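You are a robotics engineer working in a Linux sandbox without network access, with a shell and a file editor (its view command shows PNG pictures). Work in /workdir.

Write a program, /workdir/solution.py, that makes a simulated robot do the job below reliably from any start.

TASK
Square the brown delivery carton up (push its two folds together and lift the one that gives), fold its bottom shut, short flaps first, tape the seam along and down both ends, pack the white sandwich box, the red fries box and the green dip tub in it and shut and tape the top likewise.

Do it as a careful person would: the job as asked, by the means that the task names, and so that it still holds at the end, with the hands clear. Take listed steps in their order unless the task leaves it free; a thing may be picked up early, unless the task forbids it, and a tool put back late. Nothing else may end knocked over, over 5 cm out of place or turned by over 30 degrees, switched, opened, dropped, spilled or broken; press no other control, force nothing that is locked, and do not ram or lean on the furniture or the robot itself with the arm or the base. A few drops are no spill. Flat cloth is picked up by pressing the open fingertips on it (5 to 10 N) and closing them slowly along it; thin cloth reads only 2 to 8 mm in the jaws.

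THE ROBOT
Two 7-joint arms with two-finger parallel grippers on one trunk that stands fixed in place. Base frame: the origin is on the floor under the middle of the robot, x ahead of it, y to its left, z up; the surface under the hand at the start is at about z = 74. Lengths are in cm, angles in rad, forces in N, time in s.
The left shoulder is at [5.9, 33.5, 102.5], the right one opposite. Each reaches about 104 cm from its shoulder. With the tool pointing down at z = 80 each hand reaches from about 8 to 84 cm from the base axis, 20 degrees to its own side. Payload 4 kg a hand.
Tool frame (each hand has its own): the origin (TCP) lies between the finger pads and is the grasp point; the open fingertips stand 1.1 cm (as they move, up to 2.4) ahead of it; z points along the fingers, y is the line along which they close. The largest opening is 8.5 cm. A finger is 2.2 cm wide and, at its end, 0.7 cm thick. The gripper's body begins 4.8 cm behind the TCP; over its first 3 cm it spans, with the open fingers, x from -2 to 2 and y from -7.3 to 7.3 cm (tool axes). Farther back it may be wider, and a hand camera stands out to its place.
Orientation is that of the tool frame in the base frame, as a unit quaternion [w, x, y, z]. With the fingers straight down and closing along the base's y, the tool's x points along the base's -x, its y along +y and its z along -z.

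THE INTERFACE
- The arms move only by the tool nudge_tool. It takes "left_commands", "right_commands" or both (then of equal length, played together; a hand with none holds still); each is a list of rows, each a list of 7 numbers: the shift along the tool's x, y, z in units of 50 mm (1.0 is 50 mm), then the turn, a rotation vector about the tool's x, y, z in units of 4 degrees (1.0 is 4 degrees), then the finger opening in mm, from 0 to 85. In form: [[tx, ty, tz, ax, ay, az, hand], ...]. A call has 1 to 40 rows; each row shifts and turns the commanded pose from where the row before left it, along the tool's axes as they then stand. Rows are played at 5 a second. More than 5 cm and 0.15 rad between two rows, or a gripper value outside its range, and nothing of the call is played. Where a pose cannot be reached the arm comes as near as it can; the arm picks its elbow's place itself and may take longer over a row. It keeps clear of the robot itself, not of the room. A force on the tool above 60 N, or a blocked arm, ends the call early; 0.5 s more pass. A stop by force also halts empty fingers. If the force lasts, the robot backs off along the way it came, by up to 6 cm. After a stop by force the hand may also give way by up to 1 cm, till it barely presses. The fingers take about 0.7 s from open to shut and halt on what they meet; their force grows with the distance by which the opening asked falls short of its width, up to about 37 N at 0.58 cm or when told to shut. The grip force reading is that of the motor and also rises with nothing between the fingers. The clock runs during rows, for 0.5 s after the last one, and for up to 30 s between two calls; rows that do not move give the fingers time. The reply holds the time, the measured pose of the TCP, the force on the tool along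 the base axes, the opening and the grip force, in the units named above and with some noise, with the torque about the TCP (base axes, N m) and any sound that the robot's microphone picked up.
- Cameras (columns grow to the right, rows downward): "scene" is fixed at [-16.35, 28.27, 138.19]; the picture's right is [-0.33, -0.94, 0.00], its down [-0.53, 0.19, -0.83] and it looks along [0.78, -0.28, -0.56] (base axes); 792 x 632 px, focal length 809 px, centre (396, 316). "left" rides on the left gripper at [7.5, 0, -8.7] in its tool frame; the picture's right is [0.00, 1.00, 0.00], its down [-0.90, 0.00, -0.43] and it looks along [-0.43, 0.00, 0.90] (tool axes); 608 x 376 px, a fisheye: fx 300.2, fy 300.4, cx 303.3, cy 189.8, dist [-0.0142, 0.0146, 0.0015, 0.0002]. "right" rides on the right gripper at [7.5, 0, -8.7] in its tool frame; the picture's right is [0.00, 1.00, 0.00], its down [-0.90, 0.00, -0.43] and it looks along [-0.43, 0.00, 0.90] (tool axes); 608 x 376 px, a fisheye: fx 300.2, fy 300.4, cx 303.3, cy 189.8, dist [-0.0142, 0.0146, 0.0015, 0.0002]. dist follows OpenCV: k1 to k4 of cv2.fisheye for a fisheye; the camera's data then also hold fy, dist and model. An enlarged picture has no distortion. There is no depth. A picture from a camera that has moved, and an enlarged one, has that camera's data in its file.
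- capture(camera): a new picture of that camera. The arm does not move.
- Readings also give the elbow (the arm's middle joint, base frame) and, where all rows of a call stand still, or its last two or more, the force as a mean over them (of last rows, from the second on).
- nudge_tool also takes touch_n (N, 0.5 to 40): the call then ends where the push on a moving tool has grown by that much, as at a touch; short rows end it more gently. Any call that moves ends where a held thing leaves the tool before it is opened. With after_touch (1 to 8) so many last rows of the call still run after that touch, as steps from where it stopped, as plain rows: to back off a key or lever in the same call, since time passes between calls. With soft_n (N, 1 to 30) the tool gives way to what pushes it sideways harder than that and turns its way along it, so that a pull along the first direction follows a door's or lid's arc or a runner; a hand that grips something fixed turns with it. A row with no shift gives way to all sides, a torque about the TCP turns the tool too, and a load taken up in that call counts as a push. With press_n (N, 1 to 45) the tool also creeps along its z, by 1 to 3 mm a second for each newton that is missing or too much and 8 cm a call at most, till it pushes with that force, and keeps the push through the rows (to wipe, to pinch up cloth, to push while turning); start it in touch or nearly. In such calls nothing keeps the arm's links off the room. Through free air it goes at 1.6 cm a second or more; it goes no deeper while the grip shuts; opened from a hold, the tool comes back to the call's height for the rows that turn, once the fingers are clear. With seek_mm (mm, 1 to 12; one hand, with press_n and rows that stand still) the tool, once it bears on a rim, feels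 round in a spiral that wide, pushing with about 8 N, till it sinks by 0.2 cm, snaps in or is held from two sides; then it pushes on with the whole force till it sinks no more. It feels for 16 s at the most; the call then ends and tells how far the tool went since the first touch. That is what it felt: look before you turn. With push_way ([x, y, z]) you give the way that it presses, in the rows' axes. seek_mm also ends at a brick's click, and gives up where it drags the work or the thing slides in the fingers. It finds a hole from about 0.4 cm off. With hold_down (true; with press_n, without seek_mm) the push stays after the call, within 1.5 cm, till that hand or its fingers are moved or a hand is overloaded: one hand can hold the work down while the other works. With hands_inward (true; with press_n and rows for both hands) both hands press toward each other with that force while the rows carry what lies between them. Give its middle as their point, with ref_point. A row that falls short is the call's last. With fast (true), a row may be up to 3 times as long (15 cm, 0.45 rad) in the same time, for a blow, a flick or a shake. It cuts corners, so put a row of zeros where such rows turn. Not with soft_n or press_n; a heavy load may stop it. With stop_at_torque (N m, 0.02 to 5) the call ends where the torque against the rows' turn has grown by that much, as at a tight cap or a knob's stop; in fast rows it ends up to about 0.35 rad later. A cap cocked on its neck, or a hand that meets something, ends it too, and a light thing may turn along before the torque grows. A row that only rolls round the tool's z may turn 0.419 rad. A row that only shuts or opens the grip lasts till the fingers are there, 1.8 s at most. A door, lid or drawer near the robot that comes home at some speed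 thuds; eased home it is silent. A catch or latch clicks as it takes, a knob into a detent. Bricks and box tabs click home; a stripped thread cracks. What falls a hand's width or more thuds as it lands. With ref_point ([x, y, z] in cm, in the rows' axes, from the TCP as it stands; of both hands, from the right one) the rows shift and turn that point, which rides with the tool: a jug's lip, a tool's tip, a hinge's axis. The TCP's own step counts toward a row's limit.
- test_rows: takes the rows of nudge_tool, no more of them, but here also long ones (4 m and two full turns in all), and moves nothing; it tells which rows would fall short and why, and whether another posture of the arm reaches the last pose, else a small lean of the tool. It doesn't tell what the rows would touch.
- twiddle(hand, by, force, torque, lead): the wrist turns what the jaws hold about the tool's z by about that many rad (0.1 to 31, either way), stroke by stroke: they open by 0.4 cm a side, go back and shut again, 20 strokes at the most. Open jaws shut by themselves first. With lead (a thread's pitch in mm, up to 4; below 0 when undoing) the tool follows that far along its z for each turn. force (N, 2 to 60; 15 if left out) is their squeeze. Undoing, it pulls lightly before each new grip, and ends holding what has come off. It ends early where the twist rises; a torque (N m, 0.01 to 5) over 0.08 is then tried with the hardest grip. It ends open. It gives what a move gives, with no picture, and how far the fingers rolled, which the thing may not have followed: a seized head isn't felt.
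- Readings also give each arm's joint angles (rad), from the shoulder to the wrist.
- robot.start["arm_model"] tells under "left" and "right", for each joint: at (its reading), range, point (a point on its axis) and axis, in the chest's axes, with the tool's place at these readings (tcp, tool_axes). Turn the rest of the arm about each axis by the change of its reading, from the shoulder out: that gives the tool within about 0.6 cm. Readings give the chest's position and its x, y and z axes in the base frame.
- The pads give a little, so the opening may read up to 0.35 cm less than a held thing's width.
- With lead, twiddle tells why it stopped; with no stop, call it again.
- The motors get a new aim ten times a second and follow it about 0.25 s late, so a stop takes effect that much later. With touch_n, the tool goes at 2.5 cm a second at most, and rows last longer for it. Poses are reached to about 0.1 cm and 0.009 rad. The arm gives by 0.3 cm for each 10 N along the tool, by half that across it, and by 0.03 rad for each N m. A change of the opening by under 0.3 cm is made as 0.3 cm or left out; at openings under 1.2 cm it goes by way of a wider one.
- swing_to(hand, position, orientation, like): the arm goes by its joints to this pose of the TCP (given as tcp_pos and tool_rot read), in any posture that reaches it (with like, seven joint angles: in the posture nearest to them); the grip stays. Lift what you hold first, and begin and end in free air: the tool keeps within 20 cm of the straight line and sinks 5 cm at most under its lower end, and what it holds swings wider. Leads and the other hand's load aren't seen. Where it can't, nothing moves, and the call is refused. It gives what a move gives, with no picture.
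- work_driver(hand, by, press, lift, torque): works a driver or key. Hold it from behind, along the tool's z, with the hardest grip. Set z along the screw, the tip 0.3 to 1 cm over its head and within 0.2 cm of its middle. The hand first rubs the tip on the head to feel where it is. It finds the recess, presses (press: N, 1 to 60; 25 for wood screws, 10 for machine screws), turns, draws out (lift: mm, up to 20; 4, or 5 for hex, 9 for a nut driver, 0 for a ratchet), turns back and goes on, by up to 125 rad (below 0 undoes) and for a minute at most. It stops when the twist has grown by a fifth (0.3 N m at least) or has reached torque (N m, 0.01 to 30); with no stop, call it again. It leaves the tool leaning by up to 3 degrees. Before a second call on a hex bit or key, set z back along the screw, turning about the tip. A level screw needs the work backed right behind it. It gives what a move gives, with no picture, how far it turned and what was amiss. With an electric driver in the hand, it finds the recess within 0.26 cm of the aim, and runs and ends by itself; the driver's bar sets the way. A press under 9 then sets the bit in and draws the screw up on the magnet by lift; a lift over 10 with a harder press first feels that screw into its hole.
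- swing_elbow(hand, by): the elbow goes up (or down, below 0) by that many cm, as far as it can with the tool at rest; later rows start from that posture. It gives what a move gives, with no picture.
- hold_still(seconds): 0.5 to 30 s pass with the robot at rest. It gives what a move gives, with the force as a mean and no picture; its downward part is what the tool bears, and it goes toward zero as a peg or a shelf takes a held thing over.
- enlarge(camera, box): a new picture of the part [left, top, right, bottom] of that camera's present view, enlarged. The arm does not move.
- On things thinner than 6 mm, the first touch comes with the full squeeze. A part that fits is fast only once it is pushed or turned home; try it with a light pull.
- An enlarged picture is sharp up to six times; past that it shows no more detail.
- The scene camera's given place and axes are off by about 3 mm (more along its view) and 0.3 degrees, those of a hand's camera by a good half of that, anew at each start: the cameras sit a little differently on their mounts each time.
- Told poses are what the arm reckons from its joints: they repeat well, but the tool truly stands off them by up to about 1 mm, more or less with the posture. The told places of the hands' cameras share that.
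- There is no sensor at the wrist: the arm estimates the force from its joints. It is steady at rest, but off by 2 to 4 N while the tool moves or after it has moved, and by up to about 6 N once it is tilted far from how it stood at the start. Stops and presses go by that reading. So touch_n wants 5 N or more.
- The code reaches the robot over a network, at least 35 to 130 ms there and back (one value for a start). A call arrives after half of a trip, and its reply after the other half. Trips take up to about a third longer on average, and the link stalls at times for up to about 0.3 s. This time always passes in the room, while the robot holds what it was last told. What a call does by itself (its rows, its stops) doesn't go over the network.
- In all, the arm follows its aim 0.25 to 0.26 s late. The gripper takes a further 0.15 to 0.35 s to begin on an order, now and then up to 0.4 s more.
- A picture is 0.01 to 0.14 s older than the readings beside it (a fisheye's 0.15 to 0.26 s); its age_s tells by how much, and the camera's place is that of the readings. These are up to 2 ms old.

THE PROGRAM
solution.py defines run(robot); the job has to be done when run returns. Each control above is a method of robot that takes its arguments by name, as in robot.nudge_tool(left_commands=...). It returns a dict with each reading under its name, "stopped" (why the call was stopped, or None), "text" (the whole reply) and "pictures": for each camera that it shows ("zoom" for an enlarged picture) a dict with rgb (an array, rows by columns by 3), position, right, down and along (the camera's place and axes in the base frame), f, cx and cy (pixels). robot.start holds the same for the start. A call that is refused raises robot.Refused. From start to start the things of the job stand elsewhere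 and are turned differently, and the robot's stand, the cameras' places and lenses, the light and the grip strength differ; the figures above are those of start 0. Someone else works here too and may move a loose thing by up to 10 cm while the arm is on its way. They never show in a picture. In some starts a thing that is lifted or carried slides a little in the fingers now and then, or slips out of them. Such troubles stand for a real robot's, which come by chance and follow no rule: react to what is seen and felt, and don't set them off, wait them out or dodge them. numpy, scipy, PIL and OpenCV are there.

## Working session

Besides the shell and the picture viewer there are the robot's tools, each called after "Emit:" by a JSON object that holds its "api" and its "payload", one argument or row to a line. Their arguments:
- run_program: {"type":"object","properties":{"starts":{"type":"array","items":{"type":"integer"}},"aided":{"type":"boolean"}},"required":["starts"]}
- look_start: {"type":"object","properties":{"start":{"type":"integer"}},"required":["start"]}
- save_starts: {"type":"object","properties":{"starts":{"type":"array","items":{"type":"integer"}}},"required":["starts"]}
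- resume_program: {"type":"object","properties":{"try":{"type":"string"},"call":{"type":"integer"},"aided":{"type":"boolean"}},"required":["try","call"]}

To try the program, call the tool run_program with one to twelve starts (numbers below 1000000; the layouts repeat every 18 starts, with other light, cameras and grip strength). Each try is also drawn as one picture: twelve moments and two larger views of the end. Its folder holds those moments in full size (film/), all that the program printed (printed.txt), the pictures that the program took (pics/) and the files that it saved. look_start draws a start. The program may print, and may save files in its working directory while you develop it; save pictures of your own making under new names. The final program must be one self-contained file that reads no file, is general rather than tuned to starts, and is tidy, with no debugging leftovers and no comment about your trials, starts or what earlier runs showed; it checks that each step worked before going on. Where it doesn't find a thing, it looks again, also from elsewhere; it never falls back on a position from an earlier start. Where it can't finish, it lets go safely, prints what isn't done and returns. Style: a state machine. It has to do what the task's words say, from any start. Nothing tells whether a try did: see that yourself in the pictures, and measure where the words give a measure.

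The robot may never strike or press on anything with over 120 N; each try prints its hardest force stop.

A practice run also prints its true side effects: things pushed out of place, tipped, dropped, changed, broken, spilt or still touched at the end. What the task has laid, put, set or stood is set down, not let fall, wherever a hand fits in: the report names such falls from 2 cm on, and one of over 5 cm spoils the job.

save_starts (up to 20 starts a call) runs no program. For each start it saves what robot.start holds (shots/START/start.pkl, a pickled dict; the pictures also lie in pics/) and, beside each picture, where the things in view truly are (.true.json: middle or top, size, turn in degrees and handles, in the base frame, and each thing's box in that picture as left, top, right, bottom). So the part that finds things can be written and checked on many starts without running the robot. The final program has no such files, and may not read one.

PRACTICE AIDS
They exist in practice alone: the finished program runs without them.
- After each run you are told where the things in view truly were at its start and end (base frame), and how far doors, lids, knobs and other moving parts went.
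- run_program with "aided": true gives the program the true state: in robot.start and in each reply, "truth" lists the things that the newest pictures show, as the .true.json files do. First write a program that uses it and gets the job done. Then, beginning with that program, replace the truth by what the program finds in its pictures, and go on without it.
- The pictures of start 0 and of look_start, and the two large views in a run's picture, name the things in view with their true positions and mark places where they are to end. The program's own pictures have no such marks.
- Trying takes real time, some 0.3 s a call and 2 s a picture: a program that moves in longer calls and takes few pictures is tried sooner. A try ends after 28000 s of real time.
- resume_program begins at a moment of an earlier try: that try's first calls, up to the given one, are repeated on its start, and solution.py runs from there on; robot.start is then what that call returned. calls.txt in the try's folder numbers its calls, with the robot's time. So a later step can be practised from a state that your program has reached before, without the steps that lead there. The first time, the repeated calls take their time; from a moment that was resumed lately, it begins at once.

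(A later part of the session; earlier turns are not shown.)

```bash
cd /workdir && ls && wc -l src/* && cat build.sh
```

```text
__pycache__
build.sh
dev
dry.sh
lg.sh
log.txt
mk.sh
mont.py
pics
rk.sh
rl.sh
runs
shots
solution.py
src
start0
tl.sh
tmp
vt.sh
  163 src/10_geometry.py
  310 src/20_arms.py
  294 src/30_eyes.py
  288 src/40_poses.py
  562 src/50_job.py
 1617 total
#!/bin/bash
# build.sh            -> final solution.py
# build.sh stub|log [extra.py] [025_start4:123 ...] [stop=inspect,pack] -> with dev hook (resumable at these state entries)
cd /workdir
python3 - "$@" <<'P'
import sys,glob,json,pickle
a=sys.argv[1:]
parts=[open(f).read().rstrip('\n') for f in sorted(glob.glob('src/*.py'))]
s='\n\n\n'.join(parts)+'\n'
if a:
    am=pickle.load(open('shots/0/start.pkl','rb'))['arm_model']; res={}
    for x in a[1:]:
        if ':' in x:
            run,n=x.split(':'); T={l.split()[0]:float(l.split()[1]) for l in open(f'runs/{run}/calls.txt') if l[0].isdigit()}
            res[T[n]]=json.load(open(f'runs/{run}/states.json'))[n]
    stop=[y for x in a if x.startswith('stop=') for y in x[5:].split(',')]
    s+=f"STUB={a[0]=='stub'}\nRESUME={res}\nSTOP_AT={stop}\nARM_MODEL={am}\n"+open('dev/hook.py').read()
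    for f in a[1:]:
        if f.endswith('.py'): s+=open(f).read()
open('solution.py','w').write(s); compile(s,'solution.py','exec'); print(len(s.splitlines()),'lines')
P
```

```bash
cd /workdir && cat src/10_geometry* src/20_arms*
```

```text
"""Square a flat carton, tape its bottom, turn it over, pack it and tape its top.

Lengths are in cm, angles in degrees, finger openings in mm. The carton's own axes are x along its
length (to the robot's right), y away from the robot and z up from the table.
"""
import re
from collections import Counter, namedtuple
from functools import lru_cache
from itertools import product

import cv2
import numpy as np
from scipy.spatial.transform import Rotation

X, Y, Z = np.eye(3)
HANDS = ('left', 'right')
SIDE = {'left': -1, 'right': 1}
SHOULDER = {'left': np.array([5.9, 33.5, 102.5]), 'right': np.array([5.9, -33.5, 102.5])}
TABLE = 74.0
WRIST = 31.0                    # from the TCP back to the wrist's centre
FOLDED, REACH = 27.0, 70.0      # least and most from the shoulder to the wrist's centre
LADEN = 66.0                    # the most at which the arm lifts the tape gun

HALF_LENGTH, HALF_WIDTH = 12.4, 8.9     # the carton, outside
HALF_WALL, FLAP = 5.05, 8.5
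MIDDLE = (8.9, 13.6, 8.9, 5.3)  # height of the walls' middle after 0 to 3 quarter turns
LYING, BOTTOM_UP, ON_ITS_SIDE, UPRIGHT = range(4)
FLOOR = 0.8                     # of the carton, inside
BOARD = 1.2                     # thickness of the board under the food
FLAT = 2                        # angle between the walls of the flat carton

CARTON, GUN, SANDWICH, FRIES, TUB = 'carton', 'tape gun', 'sandwich box', 'fries box', 'dip tub'
SIZE = {SANDWICH: (13.5, 5.6, 4.3), FRIES: (10.5, 5.4, 4.0), TUB: (5.2, 5.2, 3.8)}
# Berths in the carton, best first: x when lowered and when let go. The fries box shoves the sandwich box aside.
STOWAGE = {SANDWICH: [(-4.2, -4.2)], FRIES: [(4.2, -0.3), (-4.2, -4.2)], TUB: [(6.8, 6.8)]}

# The tape gun as it lies: origin at the roll's middle, x from the handle to the nose, z up.
GUN_HEIGHT, HANDLE = 3.0, 2.2
GUN_GRIP = np.array([-9.3, -2.8, 0.0])
ROLLER = np.array([10.5, -6.0, 0.0])
TAIL = 4.6                      # how far the roller goes down the carton's ends


# The carton's quarter turns, the angle between its walls, and how far its upper flaps are folded in.
Shape = namedtuple('Shape', 'turns shear short near far', defaults=[90, 0, 0, 0])


class Trouble(Exception):
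    """A step did not work."""


class Slip(Trouble):
    """A thing has left the fingers."""

    def __init__(self, thing, place):
        super().__init__(f'the {thing} slipped out of the fingers')
        self.thing, self.place = thing, place


class OutOfReach(Trouble):
    """An arm fell short of its way."""


# ---------------------------------------------------------------------------------------- geometry

def vec(x, y, z):
    return np.array([x, y, z], float)


def unit(v):
    return v / np.linalg.norm(v)


def cos_sin(angle):
    return np.cos(np.radians(angle)), np.sin(np.radians(angle))


def heading(v):
    return np.degrees(np.arctan2(v[1], v[0]))


def wrap(angle, period=360):
    return (angle + period / 2) % period - period / 2


def rot(axis, angle):
    return Rotation.from_rotvec(unit(axis) * np.radians(angle)).as_matrix()


def turn_between(first, second):
    """Rotation vector (rad), in the axes of the first orientation, that leads to the second."""
    return Rotation.from_matrix(first.T @ second).as_rotvec()


def aimed(along, camera):
    """Tool axes with the fingers along one direction and the camera toward another."""
    z = unit(along)
    x = unit(camera - (camera @ z) * z)
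    return np.column_stack([x, np.cross(z, x), z])


def excess(value):
    return np.maximum(value, 0)


def outside(points, half_x, half_y):
    """Distance of points, given in a rectangle's axes, from its outline; below 0 inside."""
    dx, dy = np.abs(points[..., 0]) - half_x, np.abs(points[..., 1]) - half_y
    return np.hypot(excess(dx), excess(dy)) + np.minimum(np.maximum(dx, dy), 0)


class Pose(namedtuple('Pose', 'p R grip', defaults=[None])):
    """A place and axes, with the finger opening if they are a tool's."""

    @staticmethod
    def on_table(x, y, yaw, height=0.0):
        return Pose(vec(x, y, TABLE + height), rot(Z, yaw))

    @property
    def yaw(self):
        return heading(self.R[:, 0])

    @property
    def wrist(self):
        return self.p - WRIST * self.R[:, 2]

    def __matmul__(self, other):
        return Pose(self.point(other.p), self.R @ other.R, other.grip)

    def inverse(self):
        return Pose(-self.R.T @ self.p, self.R.T)

    def point(self, local):
        return self.p + np.asarray(local) @ self.R.T

    def local(self, point):
        return (point - self.p) @ self.R

    def moved(self, shift):
        return self._replace(p=self.p + shift)

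    def opened(self, grip):
        return self._replace(grip=grip)

    def toward(self, other, share):
        turn = Rotation.from_rotvec(share * turn_between(self.R, other.R)).as_matrix()
        return Pose(self.p + share * (other.p - self.p), self.R @ turn, other.grip)

    def gap(self, other):
        """Distance and angle to another pose."""
        return np.linalg.norm(other.p - self.p), np.degrees(np.linalg.norm(turn_between(self.R, other.R)))


def stretch(hand, pose):
    return np.linalg.norm(pose.wrist - SHOULDER[hand])


def within_reach(hand, pose, reach=REACH - 3):
    """The pose, drawn level toward the shoulder or away from it as far as the arm needs."""
    arm = pose.wrist - SHOULDER[hand]
    level = np.hypot(arm[0], arm[1])
    least, most = np.sqrt(np.maximum(np.array([FOLDED, reach]) ** 2 - arm[2] ** 2, [100, 900]))
    return pose.moved((np.clip(level, least, most) / level - 1) * vec(arm[0], arm[1], 0))
# -------------------------------------------------------------------------------------------- arms

def chain(*links):
    """Rows of centre and radius of the balls that cover rods, each given by its ends and its radius."""
    return np.array([[*centre, radius] for a, b, radius in links
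                     for centre in np.linspace(a, b, 2 + int(1.3 * np.linalg.norm(b - a) / radius))])


def placed(balls, pose):
    return np.column_stack([pose.point(balls[:, :3]), balls[:, 3]])


def hand_balls(width):
    """The hand up to the wrist, in the tool's axes."""
    links = [(-WRIST * Z, -12 * Z, 5.0), (vec(-3, 0, -10), vec(8, 0, -10), 3.0), (vec(5.5, -3, -16), vec(5.5, 3, -16), 3.2)]
    for side in (-1, 1):
        pad, knuckle = vec(0, side * (width / 2 + 0.6), -2), vec(0, side * (4.2 + 0.175 * width), -6)
        links += [(pad + 3.4 * Z, pad, 1.5), (pad - Z, knuckle, 2.2), (knuckle, -9 * Z, 2.6), (pad - Z, -8 * Z, 2.0)]
    return chain(*links)


def thing_balls(name):
    """A thing that is carried, in its own axes."""
    if name == GUN:
        return chain((vec(-18, -2.8, 0), vec(-6, -2.8, 0), 2.5), (0 * X, 0.1 * X, 7.0), (vec(6, -3, 0), ROLLER, 4.0))
    length, width, height = SIZE[name]
    end = vec(max(length / 2 - 2, 0.1), 0, 0)
    return chain((height / 2 * Z - end, height / 2 * Z + end, 4.0))


class Linkage:
    """The joints of one arm, after the model that the robot gives. It takes many postures at once."""

    ELBOW_IN = {'left': -0.7, 'right': 0.4}     # the left elbow leaves room for the arm with the tape gun

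    def __init__(self, start, hand):
        model = {key: np.array(value, float) for key, value in start['arm_model'][hand].items()}
        chest = Pose(np.array(start['chest position'], float), np.array(start['chest axes'], float).T)
        self.hand, self.rest, self.ends = hand, model['at'], model['range'][:, 1] - 0.02
        self.points, self.axes = chest.point(model['point']), model['axis'] @ chest.R.T
        self.tool = chest @ Pose(model['tcp'], Rotation.from_matrix(model['tool_axes'].T).as_matrix())

    def forward(self, joints):
        """The tool's places and axes, and a point on and the way of each joint's axis."""
        place, frame, points, axes = np.zeros((len(joints), 3)), np.tile(np.eye(3), (len(joints), 1, 1)), [], []
        for point, axis, angles in zip(self.points, self.axes, (joints - self.rest).T):
            points.append(place + frame @ point)
            axes.append(frame @ axis)
            frame = frame @ Rotation.from_rotvec(np.outer(angles, axis)).as_matrix()
            place = points[-1] - frame @ point
        return place + frame @ self.tool.p, frame @ self.tool.R, np.stack(points, 1), np.stack(axes, 1)

    def poses(self, joints):
        return [Pose(*pair) for pair in zip(*self.forward(joints)[:2])]

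    def approach(self, joints, goal, rounds):
        """The nearest postures that reach the goal, and by how much they miss it."""
        for _ in range(rounds):
            place, frame, points, axes = self.forward(joints)
            miss = np.hstack([(goal.p - place) / 30, Rotation.from_matrix(goal.R @ frame.swapaxes(1, 2)).as_rotvec()])
            rates = np.dstack([np.cross(axes, place[:, None] - points) / 30, axes])
            step = (rates @ np.linalg.solve(rates.swapaxes(1, 2) @ rates + 0.002 * np.eye(6), miss[..., None]))[..., 0]
            joints = np.clip(joints + step / np.maximum(2.5 * np.abs(step).max(1, keepdims=True), 1), -self.ends, self.ends)
        return joints, np.linalg.norm(miss, axis=1)

    def strain(self, joints, way):
        """How badly the postures suit a way: joints near their ends, a straight wrist, an elbow turned in."""
        worst = np.zeros(len(joints))
        for goal in way:
            joints, miss = self.approach(joints, goal, 3)
            tight = excess(np.array([0.6, 0.3, 0.6, 0.1, 0.7, 0.3, 0.6]) - self.ends + np.abs(joints)).sum(1)
            elbow = excess(joints[:, 2] - self.ELBOW_IN[self.hand]) + excess(-1.3 - joints[:, 2]) + 2 * excess(joints[:, 1] - 1.3)
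            straight = excess(0.35 - np.abs(joints[:, 5]))
            worst = np.maximum(worst, 60 * excess(miss - 0.005) + 4 * tight + 1.5 * elbow + 5 * straight)
        return worst

    def best_posture(self, now, way):
        """The posture at the start of a way that suits it best, and its strain."""
        bearing = SIDE[self.hand] * np.radians(heading(way[0].wrist - SHOULDER[self.hand]))
        seeds = [[bearing + 0.6 * elbow, 0.7, elbow, 1.6, roll, bend, spin] for elbow, roll, bend, spin in
                 product((-1.2, -0.6, 0, 0.6, 1.2), (-1, 1), (-0.9, 0.9), (-2, 0, 2))]
        joints, miss = self.approach(np.array([now, *seeds]), way[0], 25)
        joints = joints[(miss < miss.min() + 0.004)]
        strain = self.strain(joints, way) + 10 * excess(-joints[:, 3])
        best = np.argmin(strain + 0.06 * np.abs(joints - now).max(1))
        return joints[best], strain[best]

    def legs(self, start, end):
        """Postures that cut a swing into pieces in which the tool goes fairly straight."""
        places = self.forward(np.linspace(start, end, 9))[0]
        bow = np.linalg.norm(places - np.linspace(places[0], places[-1], 9), axis=1).max()
        if bow < 14 and places[:, 2].min() > places[[0, -1], 2].min() - 3:
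            return [end]
        return self.legs(start, (start + end) / 2) + self.legs((start + end) / 2, end)


def in_steps(starts, ways, step, turn):
    """The hands' ways as rows of poses, the same number for each hand."""
    rows, last = [], starts
    for index in range(max(map(len, ways.values()))):
        goals = {hand: way[min(index, len(way) - 1)] for hand, way in ways.items()}
        goals = {hand: goal.opened(last[hand].grip) if goal.grip is None else goal for hand, goal in goals.items()}
        need = max(max(np.array(last[hand].gap(goal)) / (step, turn)) for hand, goal in goals.items())
        count = max(1, int(np.ceil(need - 1e-6)))
        rows += [{hand: last[hand].toward(goal, k / count) for hand, goal in goals.items()} for k in range(1, count + 1)]
        last = goals
    return rows


def listed(way):
    return [way] if isinstance(way, Pose) else list(way)


class Arms:
    """Moves the hands through absolute poses and keeps the newest readings."""

    def __init__(self, robot, clearance):
        self.robot, self.clearance = robot, clearance
        self.reading = robot.start
        self.linkage = {hand: Linkage(robot.start, hand) for hand in HANDS}
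        self.aim = {hand: self.pose(hand).opened(min(85.0, 10 * self.width(hand))) for hand in HANDS}
        self.carrying = dict.fromkeys(HANDS)
        self.held = dict.fromkeys(HANDS)    # the tool, in the axes of the thing that it carries
        self.heard = ''

    def pose(self, hand):
        w, x, y, z = self.reading[hand + '_tool_rot']
        return Pose(np.array(self.reading[hand + '_tcp_pos'], float), Rotation.from_quat([x, y, z, w]).as_matrix())

    def joints(self, hand):
        return np.array(self.reading[hand + '_joint angles'], float)

    def force(self, hand):
        return np.array(self.reading[hand + '_ft_force'], float)

    def width(self, hand):
        return self.reading[hand + '_width']

    def lag(self, hand):
        """How far a load keeps the tool from its aim."""
        return self.pose(hand).p - self.aim[hand].p

    def spread(self, box):
        """How far the carton keeps the hands apart."""
        return (self.lag('right') - self.lag('left')) @ box.R[:, 0]

    def squeeze(self, box):
        """The mean force with which the hands push the carton's ends together."""
        return (self.force('right') - self.force('left')) @ box.R[:, 0] / 2

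    def balls(self, hand):
        """Rows of centre and radius of balls that cover an arm."""
        tool, elbow = self.pose(hand), np.array(self.reading[hand + '_elbow'])
        return np.vstack([chain((SHOULDER[hand], elbow, 6.5), (elbow, tool.wrist, 6.0)), placed(hand_balls(self.width(hand)), tool)])

    def load(self, hand):
        """The same for what a hand carries, in the tool's axes."""
        return placed(thing_balls(self.carrying[hand]), self.held[hand].inverse()) if self.carrying[hand] else np.zeros((0, 4))

    def settle(self, *hands):
        """Take the measured poses for the aims."""
        for hand in hands:
            self.aim[hand] = self.pose(hand).opened(self.aim[hand].grip)

    def wait(self, seconds):
        self.reading = self.robot.hold_still(seconds=seconds)

    def move(self, step=3.0, turn=8.0, hold=0, touch=None, **ways):
        """Lead hands through a pose or a list of poses each. Tells whether a touch of the given force ended it."""
        rows = in_steps(self.aim, {hand: listed(way) for hand, way in ways.items()}, step, turn)
        rows += rows[-1:] * hold
        self.heard = ''
        while rows:
            if any(self.aim[hand].gap(goal)[0] > 4.9 or self.aim[hand].gap(goal)[1] > 8.5 for hand, goal in rows[0].items()):
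                rows[:1] = in_steps(self.aim, {hand: [goal] for hand, goal in rows[0].items()}, step, turn)
            played, stop = self._play(rows[:40], **({'touch_n': touch} if touch else {}))
            if stop and 'as was asked' in stop:
                return True
            if stop and 'left the tool' not in stop:
                raise Trouble(f'an arm was stopped: {stop}')
            self._check_loads(stop)
            for hand, goal in rows[played - 1].items():
                distance, angle = self.aim[hand].gap(goal)
                if not stop and (distance > 1.5 or angle > 6):
                    raise OutOfReach(f'the {hand} arm does not get there')
            rows = rows[played:]
        return False

    def shift(self, step=3.0, **shifts):
        self.move(step=step, **{hand: self.aim[hand].moved(shift) for hand, shift in shifts.items()})

    def set_fingers(self, hand, opening):
        self.move(hold=3, **{hand: self.aim[hand].opened(opening)})

    def grasp(self, hand, width, squeeze):
        """Shut the fingers on a thing of about that width, by some mm more than it lets them. Tells if it is there."""
        for _ in range(5):
            self.set_fingers(hand, max(0, 10 * width - squeeze))
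            width = self.width(hand)
            if 10 * width - self.aim[hand].grip > squeeze / 2:
                return True
        return False

    def travel(self, **ways):
        """Go through free air to the first pose of each way, into a posture that suits the rest of it."""
        arcs, swings = {}, {}
        for hand, way in ways.items():
            way, linkage, now = listed(way), self.linkage[hand], self.joints(hand)
            arc = self._arc(hand, way[0])
            strain = linkage.strain(now[None], self._dense(hand, self.aim[hand], arc + way[1:]))[0]
            posture, least = linkage.best_posture(now, self._dense(hand, way[0], way)) if strain > 0.5 else (None, 0)
            if strain < least + 0.7:
                arcs[hand] = arc
            else:
                swings[hand] = posture
        try:
            if arcs:
                self.move(step=4.0, hold=2, **arcs)
        except OutOfReach:
            for hand in arcs:
                way = listed(ways[hand])
                swings[hand] = self.linkage[hand].best_posture(self.joints(hand), self._dense(hand, way[0], way))[0]
        for hand, posture in swings.items():
            self._swing(hand, posture, listed(ways[hand])[0])
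        self.settle(*ways)

    @staticmethod
    def _dense(hand, start, way):
        return [row[hand] for row in in_steps({hand: start}, {hand: way}, 5.0, 12.0)]

    def _risk(self, hand, poses):
        """How near a hand and its load come to the things and to the other arm at these poses."""
        own, other = np.vstack([hand_balls(self.width(hand)), self.load(hand)]), HANDS[hand == 'left']
        balls = np.vstack([placed(own, pose) for pose in poses])
        others = np.vstack([self.balls(other), placed(self.load(other), self.pose(other))])
        apart = (np.linalg.norm(balls[:, None, :3] - others[:, :3], axis=2) - others[:, 3]).min(1)
        room = np.minimum(self.clearance(balls[:, :3]), apart) - balls[:, 3]
        return np.mean(excess(2.5 - room.reshape(len(poses), -1).min(1)) ** 2)

    def _arc(self, hand, goal):
        """The way to the goal, bowed up or toward the shoulder as far as the things in between need."""
        start, shares = self.aim[hand], np.linspace(0, 1, 13)[1:]
        inward = unit((SHOULDER[hand] - (start.p + goal.p) / 2) * vec(1, 1, 0))
        bows = [(up, back) for up, back in product((0, 4, 9, 16), (0, 6, 14)) if up + back < 2 * max(start.gap(goal))] or [(0, 0)]

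        def arc(up, back):
            way = [start.toward(goal, share).moved(min(1, 4 * share, 4 - 4 * share) * (up * Z + back * inward)) for share in shares]
            return [within_reach(hand, pose, REACH - 1) for pose in way[:-1]] + [goal]

        return arc(*min(bows, key=lambda bow: self._risk(hand, arc(*bow)) + 0.01 * sum(bow)))

    def _swing(self, hand, posture, goal):
        """Go by the joints, with the arm raised or turned aside as far as the things in between need."""
        linkage, now = self.linkage[hand], self.joints(hand)

        def corners(aside, up):
            detour = np.array([aside, -up, 0, 0, 0, 0, 0])
            return [now, now + detour + 0.1 * (posture - now), posture + detour - 0.1 * (posture - now), posture]

        def risk(detour):
            path = np.vstack([np.linspace(a, b, 12) for a, b in zip(corners(*detour), corners(*detour)[1:])])
            return self._risk(hand, linkage.poses(path)) + 0.3 * np.abs(detour).sum() + 9 * excess(np.abs(path) - linkage.ends - 0.02).max()

        detour = min(product((0, -0.25, 0.25, -0.5), (0, 0.15, 0.3, 0.5)), key=risk)
        stations = corners(*detour) if any(detour) else [now, posture]
        legs = [leg for a, b in zip(stations, stations[1:]) for leg in linkage.legs(a, b)]
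        for joints, tool in zip(legs, linkage.poses(np.array(legs))[:-1] + [goal]):
            self._leg(hand, joints, tool)
        self.move(hold=2, **{hand: self.aim[hand].opened(goal.grip)})

    def _leg(self, hand, joints, tool):
        """One swing, in halves if the robot finds no way."""
        x, y, z, w = Rotation.from_matrix(tool.R).as_quat()
        try:
            self.reading = self.robot.swing_to(hand=hand, position=tool.p.tolist(), orientation=[w, x, y, z], like=joints.tolist())
        except self.robot.Refused:
            middle = (self.joints(hand) + joints) / 2
            if np.abs(middle - joints).max() < 0.1:
                raise
            self._leg(hand, middle, self.linkage[hand].poses(middle[None])[0])
            self._leg(hand, joints, tool)
            return
        self.settle(hand)
        self._check_loads(self.reading['stopped'])
        if self.pose(hand).gap(tool)[0] > 1.5:
            raise OutOfReach(f'the {hand} arm does not get there')

    def _check_loads(self, stop):
        for hand, thing in self.carrying.items():
            if thing and (self.width(hand) < 1.0 or stop and 'left the tool' in stop and hand in stop):
                self.carrying[hand] = None
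                raise Slip(thing, self.pose(hand) @ self.held[hand].inverse())

    def _play(self, rows, **order):
        """One call. Tells how many rows were played, and why it was stopped."""
        for hand in rows[0]:
            commands = order[hand + '_commands'] = []
            for last, pose in zip([self.aim[hand]] + [row[hand] for row in rows], (row[hand] for row in rows)):
                turn = turn_between(last.R, pose.R) / np.radians(4)
                commands.append([*map(float, (*last.local(pose.p) / 5, *turn, pose.grip))])
        self.reading = self.robot.nudge_tool(**order)
        text, stop = self.reading['text'], self.reading['stopped']
        self.heard += ' '.join(line for line in text.splitlines() if line.startswith('heard'))
        short = dict(re.findall(r'(left|right) hand out of reach.*?row (\d+)', text))
        played = min(map(int, [*short.values(), *re.findall(r'row (\d+)', stop or '')[:1], len(rows)]))
        self.aim.update(rows[played - 1])
        self.settle(*short)
        if stop:
            self.settle(*(HANDS if 'measured one' in stop else rows[0]))
        return played, stop
```

```bash
cd /workdir && cat src/30_eyes*
```

```text
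# ------------------------------------------------------------------------------ models of the things
# A model maps a colour to the convex solids that show it; a solid is an array of points on its edges.

def prism(outline, depth, cuts=3):
    """The solid that a polygon sweeps along a vector."""
    ring = np.concatenate([np.linspace(a, b, cuts, endpoint=False) for a, b in zip(outline, np.roll(outline, -1, 0))])
    return np.concatenate([ring, ring + depth])


def block(length, width, low, high, middle=(0, 0)):
    corners = [vec(middle[0] + i * length / 2, middle[1] + j * width / 2, low) for i, j in ((1, 1), (-1, 1), (-1, -1), (1, -1))]
    return prism(np.array(corners), (high - low) * Z)


def drum(*rims):
    """A round solid from pairs of radius and height."""
    return np.array([vec(r * c, r * s, z) for r, z in rims for c, s in map(cos_sin, range(0, 360, 15))])


@lru_cache(None)
def carton_model(shape):
    c, s = cos_sin(shape.shear)
    top = vec(17 * c, 0, 0.4 + 17 * s)
    folds = [vec(-12.2, 0, -8.7), vec(12.2, 0, -8.7), vec(12.2, 0, -8.7) + top, vec(-12.2, 0, -8.7) + top]
    near, far = (shape.near, shape.far) if shape.turns == BOTTOM_UP else (shape.far, shape.near)
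    upper = (near, shape.short, far, shape.short)
    ends = {-1: upper if shape.turns <= BOTTOM_UP else (90,) * 4, 1: upper if shape.turns == UPRIGHT else (0,) * 4}
    panels = []
    for index, (a, b) in enumerate(zip(folds, folds[1:] + folds[:1])):
        along = unit(b - a)
        inward = np.cross(along, Y)
        rim = HALF_WALL * Y
        panels.append(prism(np.array([a - rim, b - rim, b + rim, a + rim]) - 0.2 * inward, 0.4 * inward, 6))
        for end, angles in ends.items():
            c, s = cos_sin(angles[index])
            reach, normal = FLAP * (c * end * Y + s * inward), c * inward - s * end * Y
            p, q = a + end * rim + 0.5 * along, b + end * rim - 0.5 * along
            panels.append(prism(np.array([p, q, q + reach, p + reach]) - 0.2 * normal, 0.4 * normal, 6))
    stance = Pose(MIDDLE[shape.turns] * Z, rot(X, -90 * shape.turns))
    return {'brown': [stance.point(panel) for panel in panels]}


MODELS = {GUN: {'red': [block(13, 2.2, -1.4, 1.4, (-12.5, -2.8))], 'hub': [drum((3.6, 2.5))],
                'warm': [drum((5.4, -2.4), (5.4, 2.4))]},
          SANDWICH: {'print': [np.vstack([block(12.8, 5.0, 4.3, 4.3), block(9, 5.4, 2.4, 2.6)])]},
          FRIES: {'red': [block(10.5, 5.4, 0, 4.0)]},
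          TUB: {'green': [drum((2.1, 0), (2.6, 3.4), (2.6, 3.8))]}}


# ------------------------------------------------------------------------------------------ seeing

def square(size):
    return np.ones((size, size), np.uint8)


def filled(mask, gap=3):
    """The convex hulls of a mask's patches, taken across small gaps."""
    mask = cv2.morphologyEx(mask.astype(np.uint8), cv2.MORPH_CLOSE, square(gap))
    for outline in cv2.findContours(mask, cv2.RETR_EXTERNAL, cv2.CHAIN_APPROX_SIMPLE)[0]:
        cv2.fillConvexPoly(mask, cv2.convexHull(outline), 1)
    return mask > 0


def colour_maps(rgb, scale):
    """For each of the things' colours a map, 1 where it shows and -1 where not; scale is in pixels a cm."""
    image = cv2.GaussianBlur(rgb.astype(np.float32), (0, 0), 0.8)
    high, low = image.max(2), image.min(2)
    grey = (high - low < 0.24 * high) & (high > 70) & (high < 245)
    cast = np.median(image[grey] / image[grey].mean(1, keepdims=True), 0) if grey.sum() > 2000 else np.ones(3)
    burnt = np.clip((image - 240) / 12, 0, 1).max(2, keepdims=True)
    r, g, b = np.moveaxis(np.log((image + 6) / (cast + burnt * (1 - cast))), 2, 0)
    redness, yellowness = r - g, g - b
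    brown = (yellowness > np.where(g > np.log(252), 0.07, 0.17)) & (redness > -0.04) & (redness < 1.1 * yellowness + 0.05)
    red = (redness > 0.3) & (redness > 2 * yellowness)
    green = (redness < -0.15) & (yellowness > 0.12)
    pinkness = (redness - 0.8 * excess(yellowness)).astype(np.float32)
    paper = cv2.dilate(low, square(7)) > 0.5 * np.percentile(low, 85)
    paper &= cv2.dilate(cv2.morphologyEx(filled(red).astype(np.uint8), cv2.MORPH_OPEN, square(int(2 * scale))), square(9)) == 0
    ink = cv2.morphologyEx(excess(pinkness), cv2.MORPH_TOPHAT, square(9)) * paper * high
    strokes = (ink > 5) & (cv2.blur(ink, (int(scale),) * 2) > 1.8)
    masks = {'brown': brown, 'warm': brown | red, 'red': filled(red), 'hub': filled(red), 'green': filled(green),
             'print': filled(strokes, int(1.3 * scale) | 1)}
    return {colour: mask.astype(np.float32) * 2 - 1 for colour, mask in masks.items()}


class View:
    """A picture without lens distortion, and for each colour a map: 1 seen, -1 not there, 0 hidden."""

    def __init__(self, picture, arms):
        axes = np.column_stack([picture['right'], picture['down'], picture['along']])
        self.camera = Pose(np.array(picture['position'], float), axes)
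        self.rgb, self.f = np.ascontiguousarray(picture['rgb']), picture['f']
        self.centre, self.weight = np.array([picture['cx'], picture['cy']]) - 0.5, 0.4
        masks = colour_maps(self.rgb, np.clip(0.8 * self.f * max(-axes[2, 2], 0.6) / max(self.camera.p[2] - TABLE - 5, 1), 5, 16))
        if picture.get('model') == 'fisheye':
            lens = np.array([[self.f, 0, self.centre[0]], [0, picture['fy'], self.centre[1]], [0, 0, 1]])
            self.f, self.centre, self.weight = 260, np.array([400.0, 240.0]), 1.0
            plain = np.array([[260, 0, 400], [0, 260, 240], [0, 0, 1.0]])
            maps = cv2.fisheye.initUndistortRectifyMap(lens, np.array(picture['dist'], float), np.eye(3), plain, (800, 480), cv2.CV_32FC1)
            self.rgb = cv2.remap(self.rgb, *maps, cv2.INTER_LINEAR)
            masks = {colour: cv2.remap(mask, *maps, cv2.INTER_LINEAR) for colour, mask in masks.items()}
        self.size = self.rgb.shape[:2]
        self.robot = self._balls(np.vstack([arms.balls(hand) for hand in HANDS]))
        held = self._balls(np.vstack([placed(arms.load(hand), arms.pose(hand)) for hand in HANDS]))
        self.maps = {colour: np.where(held | self.robot & (mask < 0), 0, mask) for colour, mask in masks.items()}

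    def project(self, points):
        """Pixels and depths."""
        local = self.camera.local(points)
        return self.centre + self.f * local[..., :2] / np.maximum(local[..., 2:], 0.1), local[..., 2]

    def sample(self, image, points):
        pixels = self.project(points)[0].astype(np.float32)
        values = cv2.remap(image, pixels.reshape(-1, *pixels.shape[-2:]), None, cv2.INTER_LINEAR)
        return values.reshape(pixels.shape[:-1] + image.shape[2:])

    def outline(self, solids, pose):
        mask = np.zeros(self.size, np.uint8)
        for solid in solids:
            pixels, depth = self.project(pose.point(solid))
            if np.count_nonzero(depth > 1.5) > 2:
                cv2.fillConvexPoly(mask, cv2.convexHull((16 * pixels[depth > 1.5]).astype(np.int32)), 1, shift=4)
        return mask

    def score(self, model, pose):
        return self.weight * sum(cv2.sumElems(cv2.copyTo(self.maps[colour], self.outline(solids, pose)))[0]
                                 for colour, solids in model.items())

    def _balls(self, balls):
        mask = np.zeros(self.size, np.uint8)
        shell = np.array([unit(vec(*p)) for p in product((-1, 0, 1), repeat=3) if any(p)])
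        for centre, radius in zip(balls[:, :3], balls[:, 3]):
            if self.camera.local(centre)[2] > 2 * radius or np.linalg.norm(centre - self.camera.p) > 16:
                mask |= self.outline([1.08 * radius * shell], Pose(centre, np.eye(3)))
        return mask > 0


def refine(views, model, pose, step=2.0, finest=0.06):
    """Slide and turn a model on the table till it covers the most of its colours."""
    def score(trial):
        return sum(view.score(model, trial) for view in views)

    radius = max(np.hypot(solid[:, 0], solid[:, 1]).max() for solids in model.values() for solid in solids)
    moves = sorted((m for m in product((-1, 0, 1), repeat=3) if 0 < np.abs(m).sum() < 3), key=lambda m: np.abs(m).sum())
    start, best = pose, score(pose)
    for _ in range(200):
        for x, y, turn in moves:
            trial = pose @ Pose(vec(x, y, 0) * step, rot(Z, 80 * turn * step / radius))
            value = score(trial)
            if value > best and np.linalg.norm(trial.p - start.p) < 12:
                best, pose = value, trial
                break
        else:
            step /= 2
            if step < finest:
                break
    return pose, best


def agreement(views, model, pose):
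    """Share of the model's outline that has its colours, share of the rim round it that has not, pixels seen."""
    totals = np.zeros((len(model), 4))
    for view, (index, (colour, solids)) in product(views, enumerate(model.items())):
        inner, evidence = view.outline(solids, pose), view.maps[colour]
        rim = cv2.dilate(inner, square(15)) > cv2.dilate(inner, square(7))
        totals[index] += [view.weight * np.count_nonzero(sign * evidence[part] > 0.1) for part in (inner > 0, rim) for sign in (1, -1)]
    hits, misses, spilt, clear = totals.T
    return (hits / (hits + misses + 1)).min(), clear[0] / (spilt[0] + clear[0] + 1), hits[0]


def search(views, model, middle, radius, yaws, spacing, keep=6):
    """The best few places on a grid round the middle, judged by points inside the model."""
    span = np.arange(-radius, radius + 0.01, spacing)
    grid = middle + np.stack(np.meshgrid(span, span, [0.0]), -1)[:, :, 0]
    rng = np.random.default_rng(0)
    points = {colour: np.concatenate([rng.dirichlet(np.full(len(solid), 2 / len(solid)), 36 // len(solids) + 1) @ solid for solid in solids])
              for colour, solids in model.items()}
    colour, inner = next(iter(points.items()))
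    near = np.max([view.sample(view.maps[colour], grid + inner[:, 2].mean() * Z) for view in views], 0)
    places = grid[cv2.dilate(near, square(5)) > 0][:30000]
    if not len(places):
        return []
    scores = np.array([sum(view.sample(view.maps[colour], places[:, None] + inner @ rot(Z, yaw).T).sum(1)
                           for view in views for colour, inner in points.items()) for yaw in yaws])
    found = []
    while len(found) < keep and np.isfinite(scores.max()):
        turn, index = np.unravel_index(scores.argmax(), scores.shape)
        found.append(Pose(places[index], rot(Z, yaws[turn])))
        scores[:, np.linalg.norm(places - places[index], axis=1) < 5] = -np.inf
    return found


def best_fit(views, model, starts):
    """The fit from any of the starting places that the pictures bear out best."""
    def merit(pose):
        inner, rim, pixels = agreement(views, model, pose)
        return (inner + rim) * min(1, pixels / 150) + 0.03 * np.log(pixels + 1)

    pose = max((refine(views, model, start, 1.0, 0.3)[0] for start in starts), key=merit)
    return refine(views, model, pose, 0.4)[0]


class Eyes:
    """Finds the things in the three cameras' pictures."""

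    def __init__(self, robot, arms):
        self.robot, self.arms = robot, arms
        self.views, self.taken = {}, None

    def look(self):
        """The views of the moment. A camera behind the tape gun shows nothing else."""
        if self.taken is not self.arms.reading:
            self.views, self.taken = {}, self.arms.reading
        cameras = [name for name in ('scene', *HANDS) if self.arms.carrying.get(name) != GUN]
        for name in cameras:
            if name not in self.views:
                self.views[name] = View(self.robot.capture(camera=name)['pictures'][name], self.arms)
        return [self.views[name] for name in cameras]

    def find(self, model, middle, radius, yaws, spacing, guess=None):
        """Where a model fits in all pictures or at least in one, or None; a guess that fits well saves the search."""
        views = self.look()
        if guess:
            pose = best_fit(views, model, [guess])
            inner, rim, pixels = agreement(views, model, pose)
            if inner > 0.85 and rim > 0.8 and pixels > 1000:
                return pose
        starts = search(views, model, middle, radius, yaws, spacing) + [guess] * bool(guess)
        if starts:
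            pose = best_fit(views, model, starts)
            for witnesses in (views, *([view] for view in views)):
                inner, rim, pixels = agreement(witnesses, model, pose)
                if inner > 0.68 and rim > 0.65 and pixels > 150:
                    return pose
        return None

    def survey(self):
        """All the things that are in view."""
        middle, found = vec(65, -10, TABLE), {}
        found[CARTON] = self.find(carton_model(Shape(LYING, FLAT)), middle, 45, np.arange(-150, 10, 10), 2.5)
        found[GUN] = self.find(MODELS[GUN], middle + GUN_HEIGHT * Z, 70, np.arange(-80, 120, 10), 1.2)
        found[FRIES] = self.find(MODELS[FRIES], middle + BOARD * Z, 70, np.arange(0, 180, 20), 1.2)
        if found[FRIES]:
            found[TUB] = self.find(MODELS[TUB], found[FRIES].p, 20, [0], 1.2)
            found[SANDWICH] = self.find(MODELS[SANDWICH], found[FRIES].p, 16, np.arange(0, 180, 20), 1.2)
        return {name: pose for name, pose in found.items() if pose}

    def table_edge(self, flat):
        """The table's near edge, as a pose whose y leads onto the table."""
        views = self.look()
        brightness = [np.log(cv2.GaussianBlur(view.rgb.max(2).astype(np.float32), (0, 0), 1) + 8) for view in views]
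        depths = np.arange(-32, -9, 0.25)
        strip = np.stack(np.meshgrid(np.arange(-40.0, 40), depths, [0.0]), -1)[:, :, 0]
        options = []
        for turn in range(-24, 25):
            frame, steps = flat @ Pose(0 * X, rot(Z, turn)), 0
            for view, image in zip(views, brightness):
                seen = np.abs(view.sample(view.maps['brown'], frame.point(strip))) > 0.99
                values = view.sample(image, frame.point(strip))
                steps = steps + (np.clip(values[6:] - values[:-6], -0.4, 0.6) * seen[6:] * seen[:-6]).sum(1)
            steps = np.convolve(steps, np.ones(5), 'same')
            options.append((steps.max(), frame @ Pose(depths[steps.argmax() + 3] * Y, np.eye(3))))
        return max(options, key=lambda option: option[0])[1]

    def carton(self, guess, shape):
        return self.find(carton_model(shape), guess.p, 14, guess.yaw + np.arange(-30, 31, 10), 2.0, guess)

    def likeliest(self, box, shapes):
        views = self.look()
        fits = {shape: refine(views, carton_model(shape), box, 2.0, 0.1) for shape in shapes}
        shape = max(shapes, key=lambda shape: fits[shape][1])
        return shape, fits[shape][0]

    def taped(self, box, deck):
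        """Whether a strip that is more orange than the card runs along the seam and down both ends."""
        stations = [(-HALF_LENGTH, -3), (-HALF_LENGTH, -1.5), *((x, 0) for x in range(-10, 11, 4)), (HALF_LENGTH, -1.5), (HALF_LENGTH, -3)]
        points = np.array([[vec(x, y, deck + z) for y in (-1.2, 1.2, -4.5, 4.5)] for x, z in stations])
        seen = np.zeros(len(stations), bool)
        for view, side in zip(self.look()[1:], (-1, 1)):
            image = np.log(cv2.GaussianBlur(view.rgb.astype(np.float32), (0, 0), 2) + 6)
            colours = view.sample(image, box.point(points))
            excess_red = colours[..., :1] - colours[..., 1:]
            contrast = excess_red[:, :2].mean(1) - excess_red[:, 2:].mean(1)
            seen |= (side * points[:, 0, 0] > -HALF_LENGTH) & (contrast > (0.04, 0.1)).any(1)
        return seen.all()

    def gun(self, guess):
        return self.find(MODELS[GUN], guess.p, 20, np.arange(0, 360, 10), 1.0, guess)

    def food(self, name, guess):
        if name != TUB:
            return self.find(MODELS[name], guess.p, 15, guess.yaw + np.arange(-90, 90, 15), 1.0, guess)
        seen = self.find(MODELS[TUB], guess.p, 15, [0], 1.0, guess)
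        return seen and seen._replace(R=guess.R)
```

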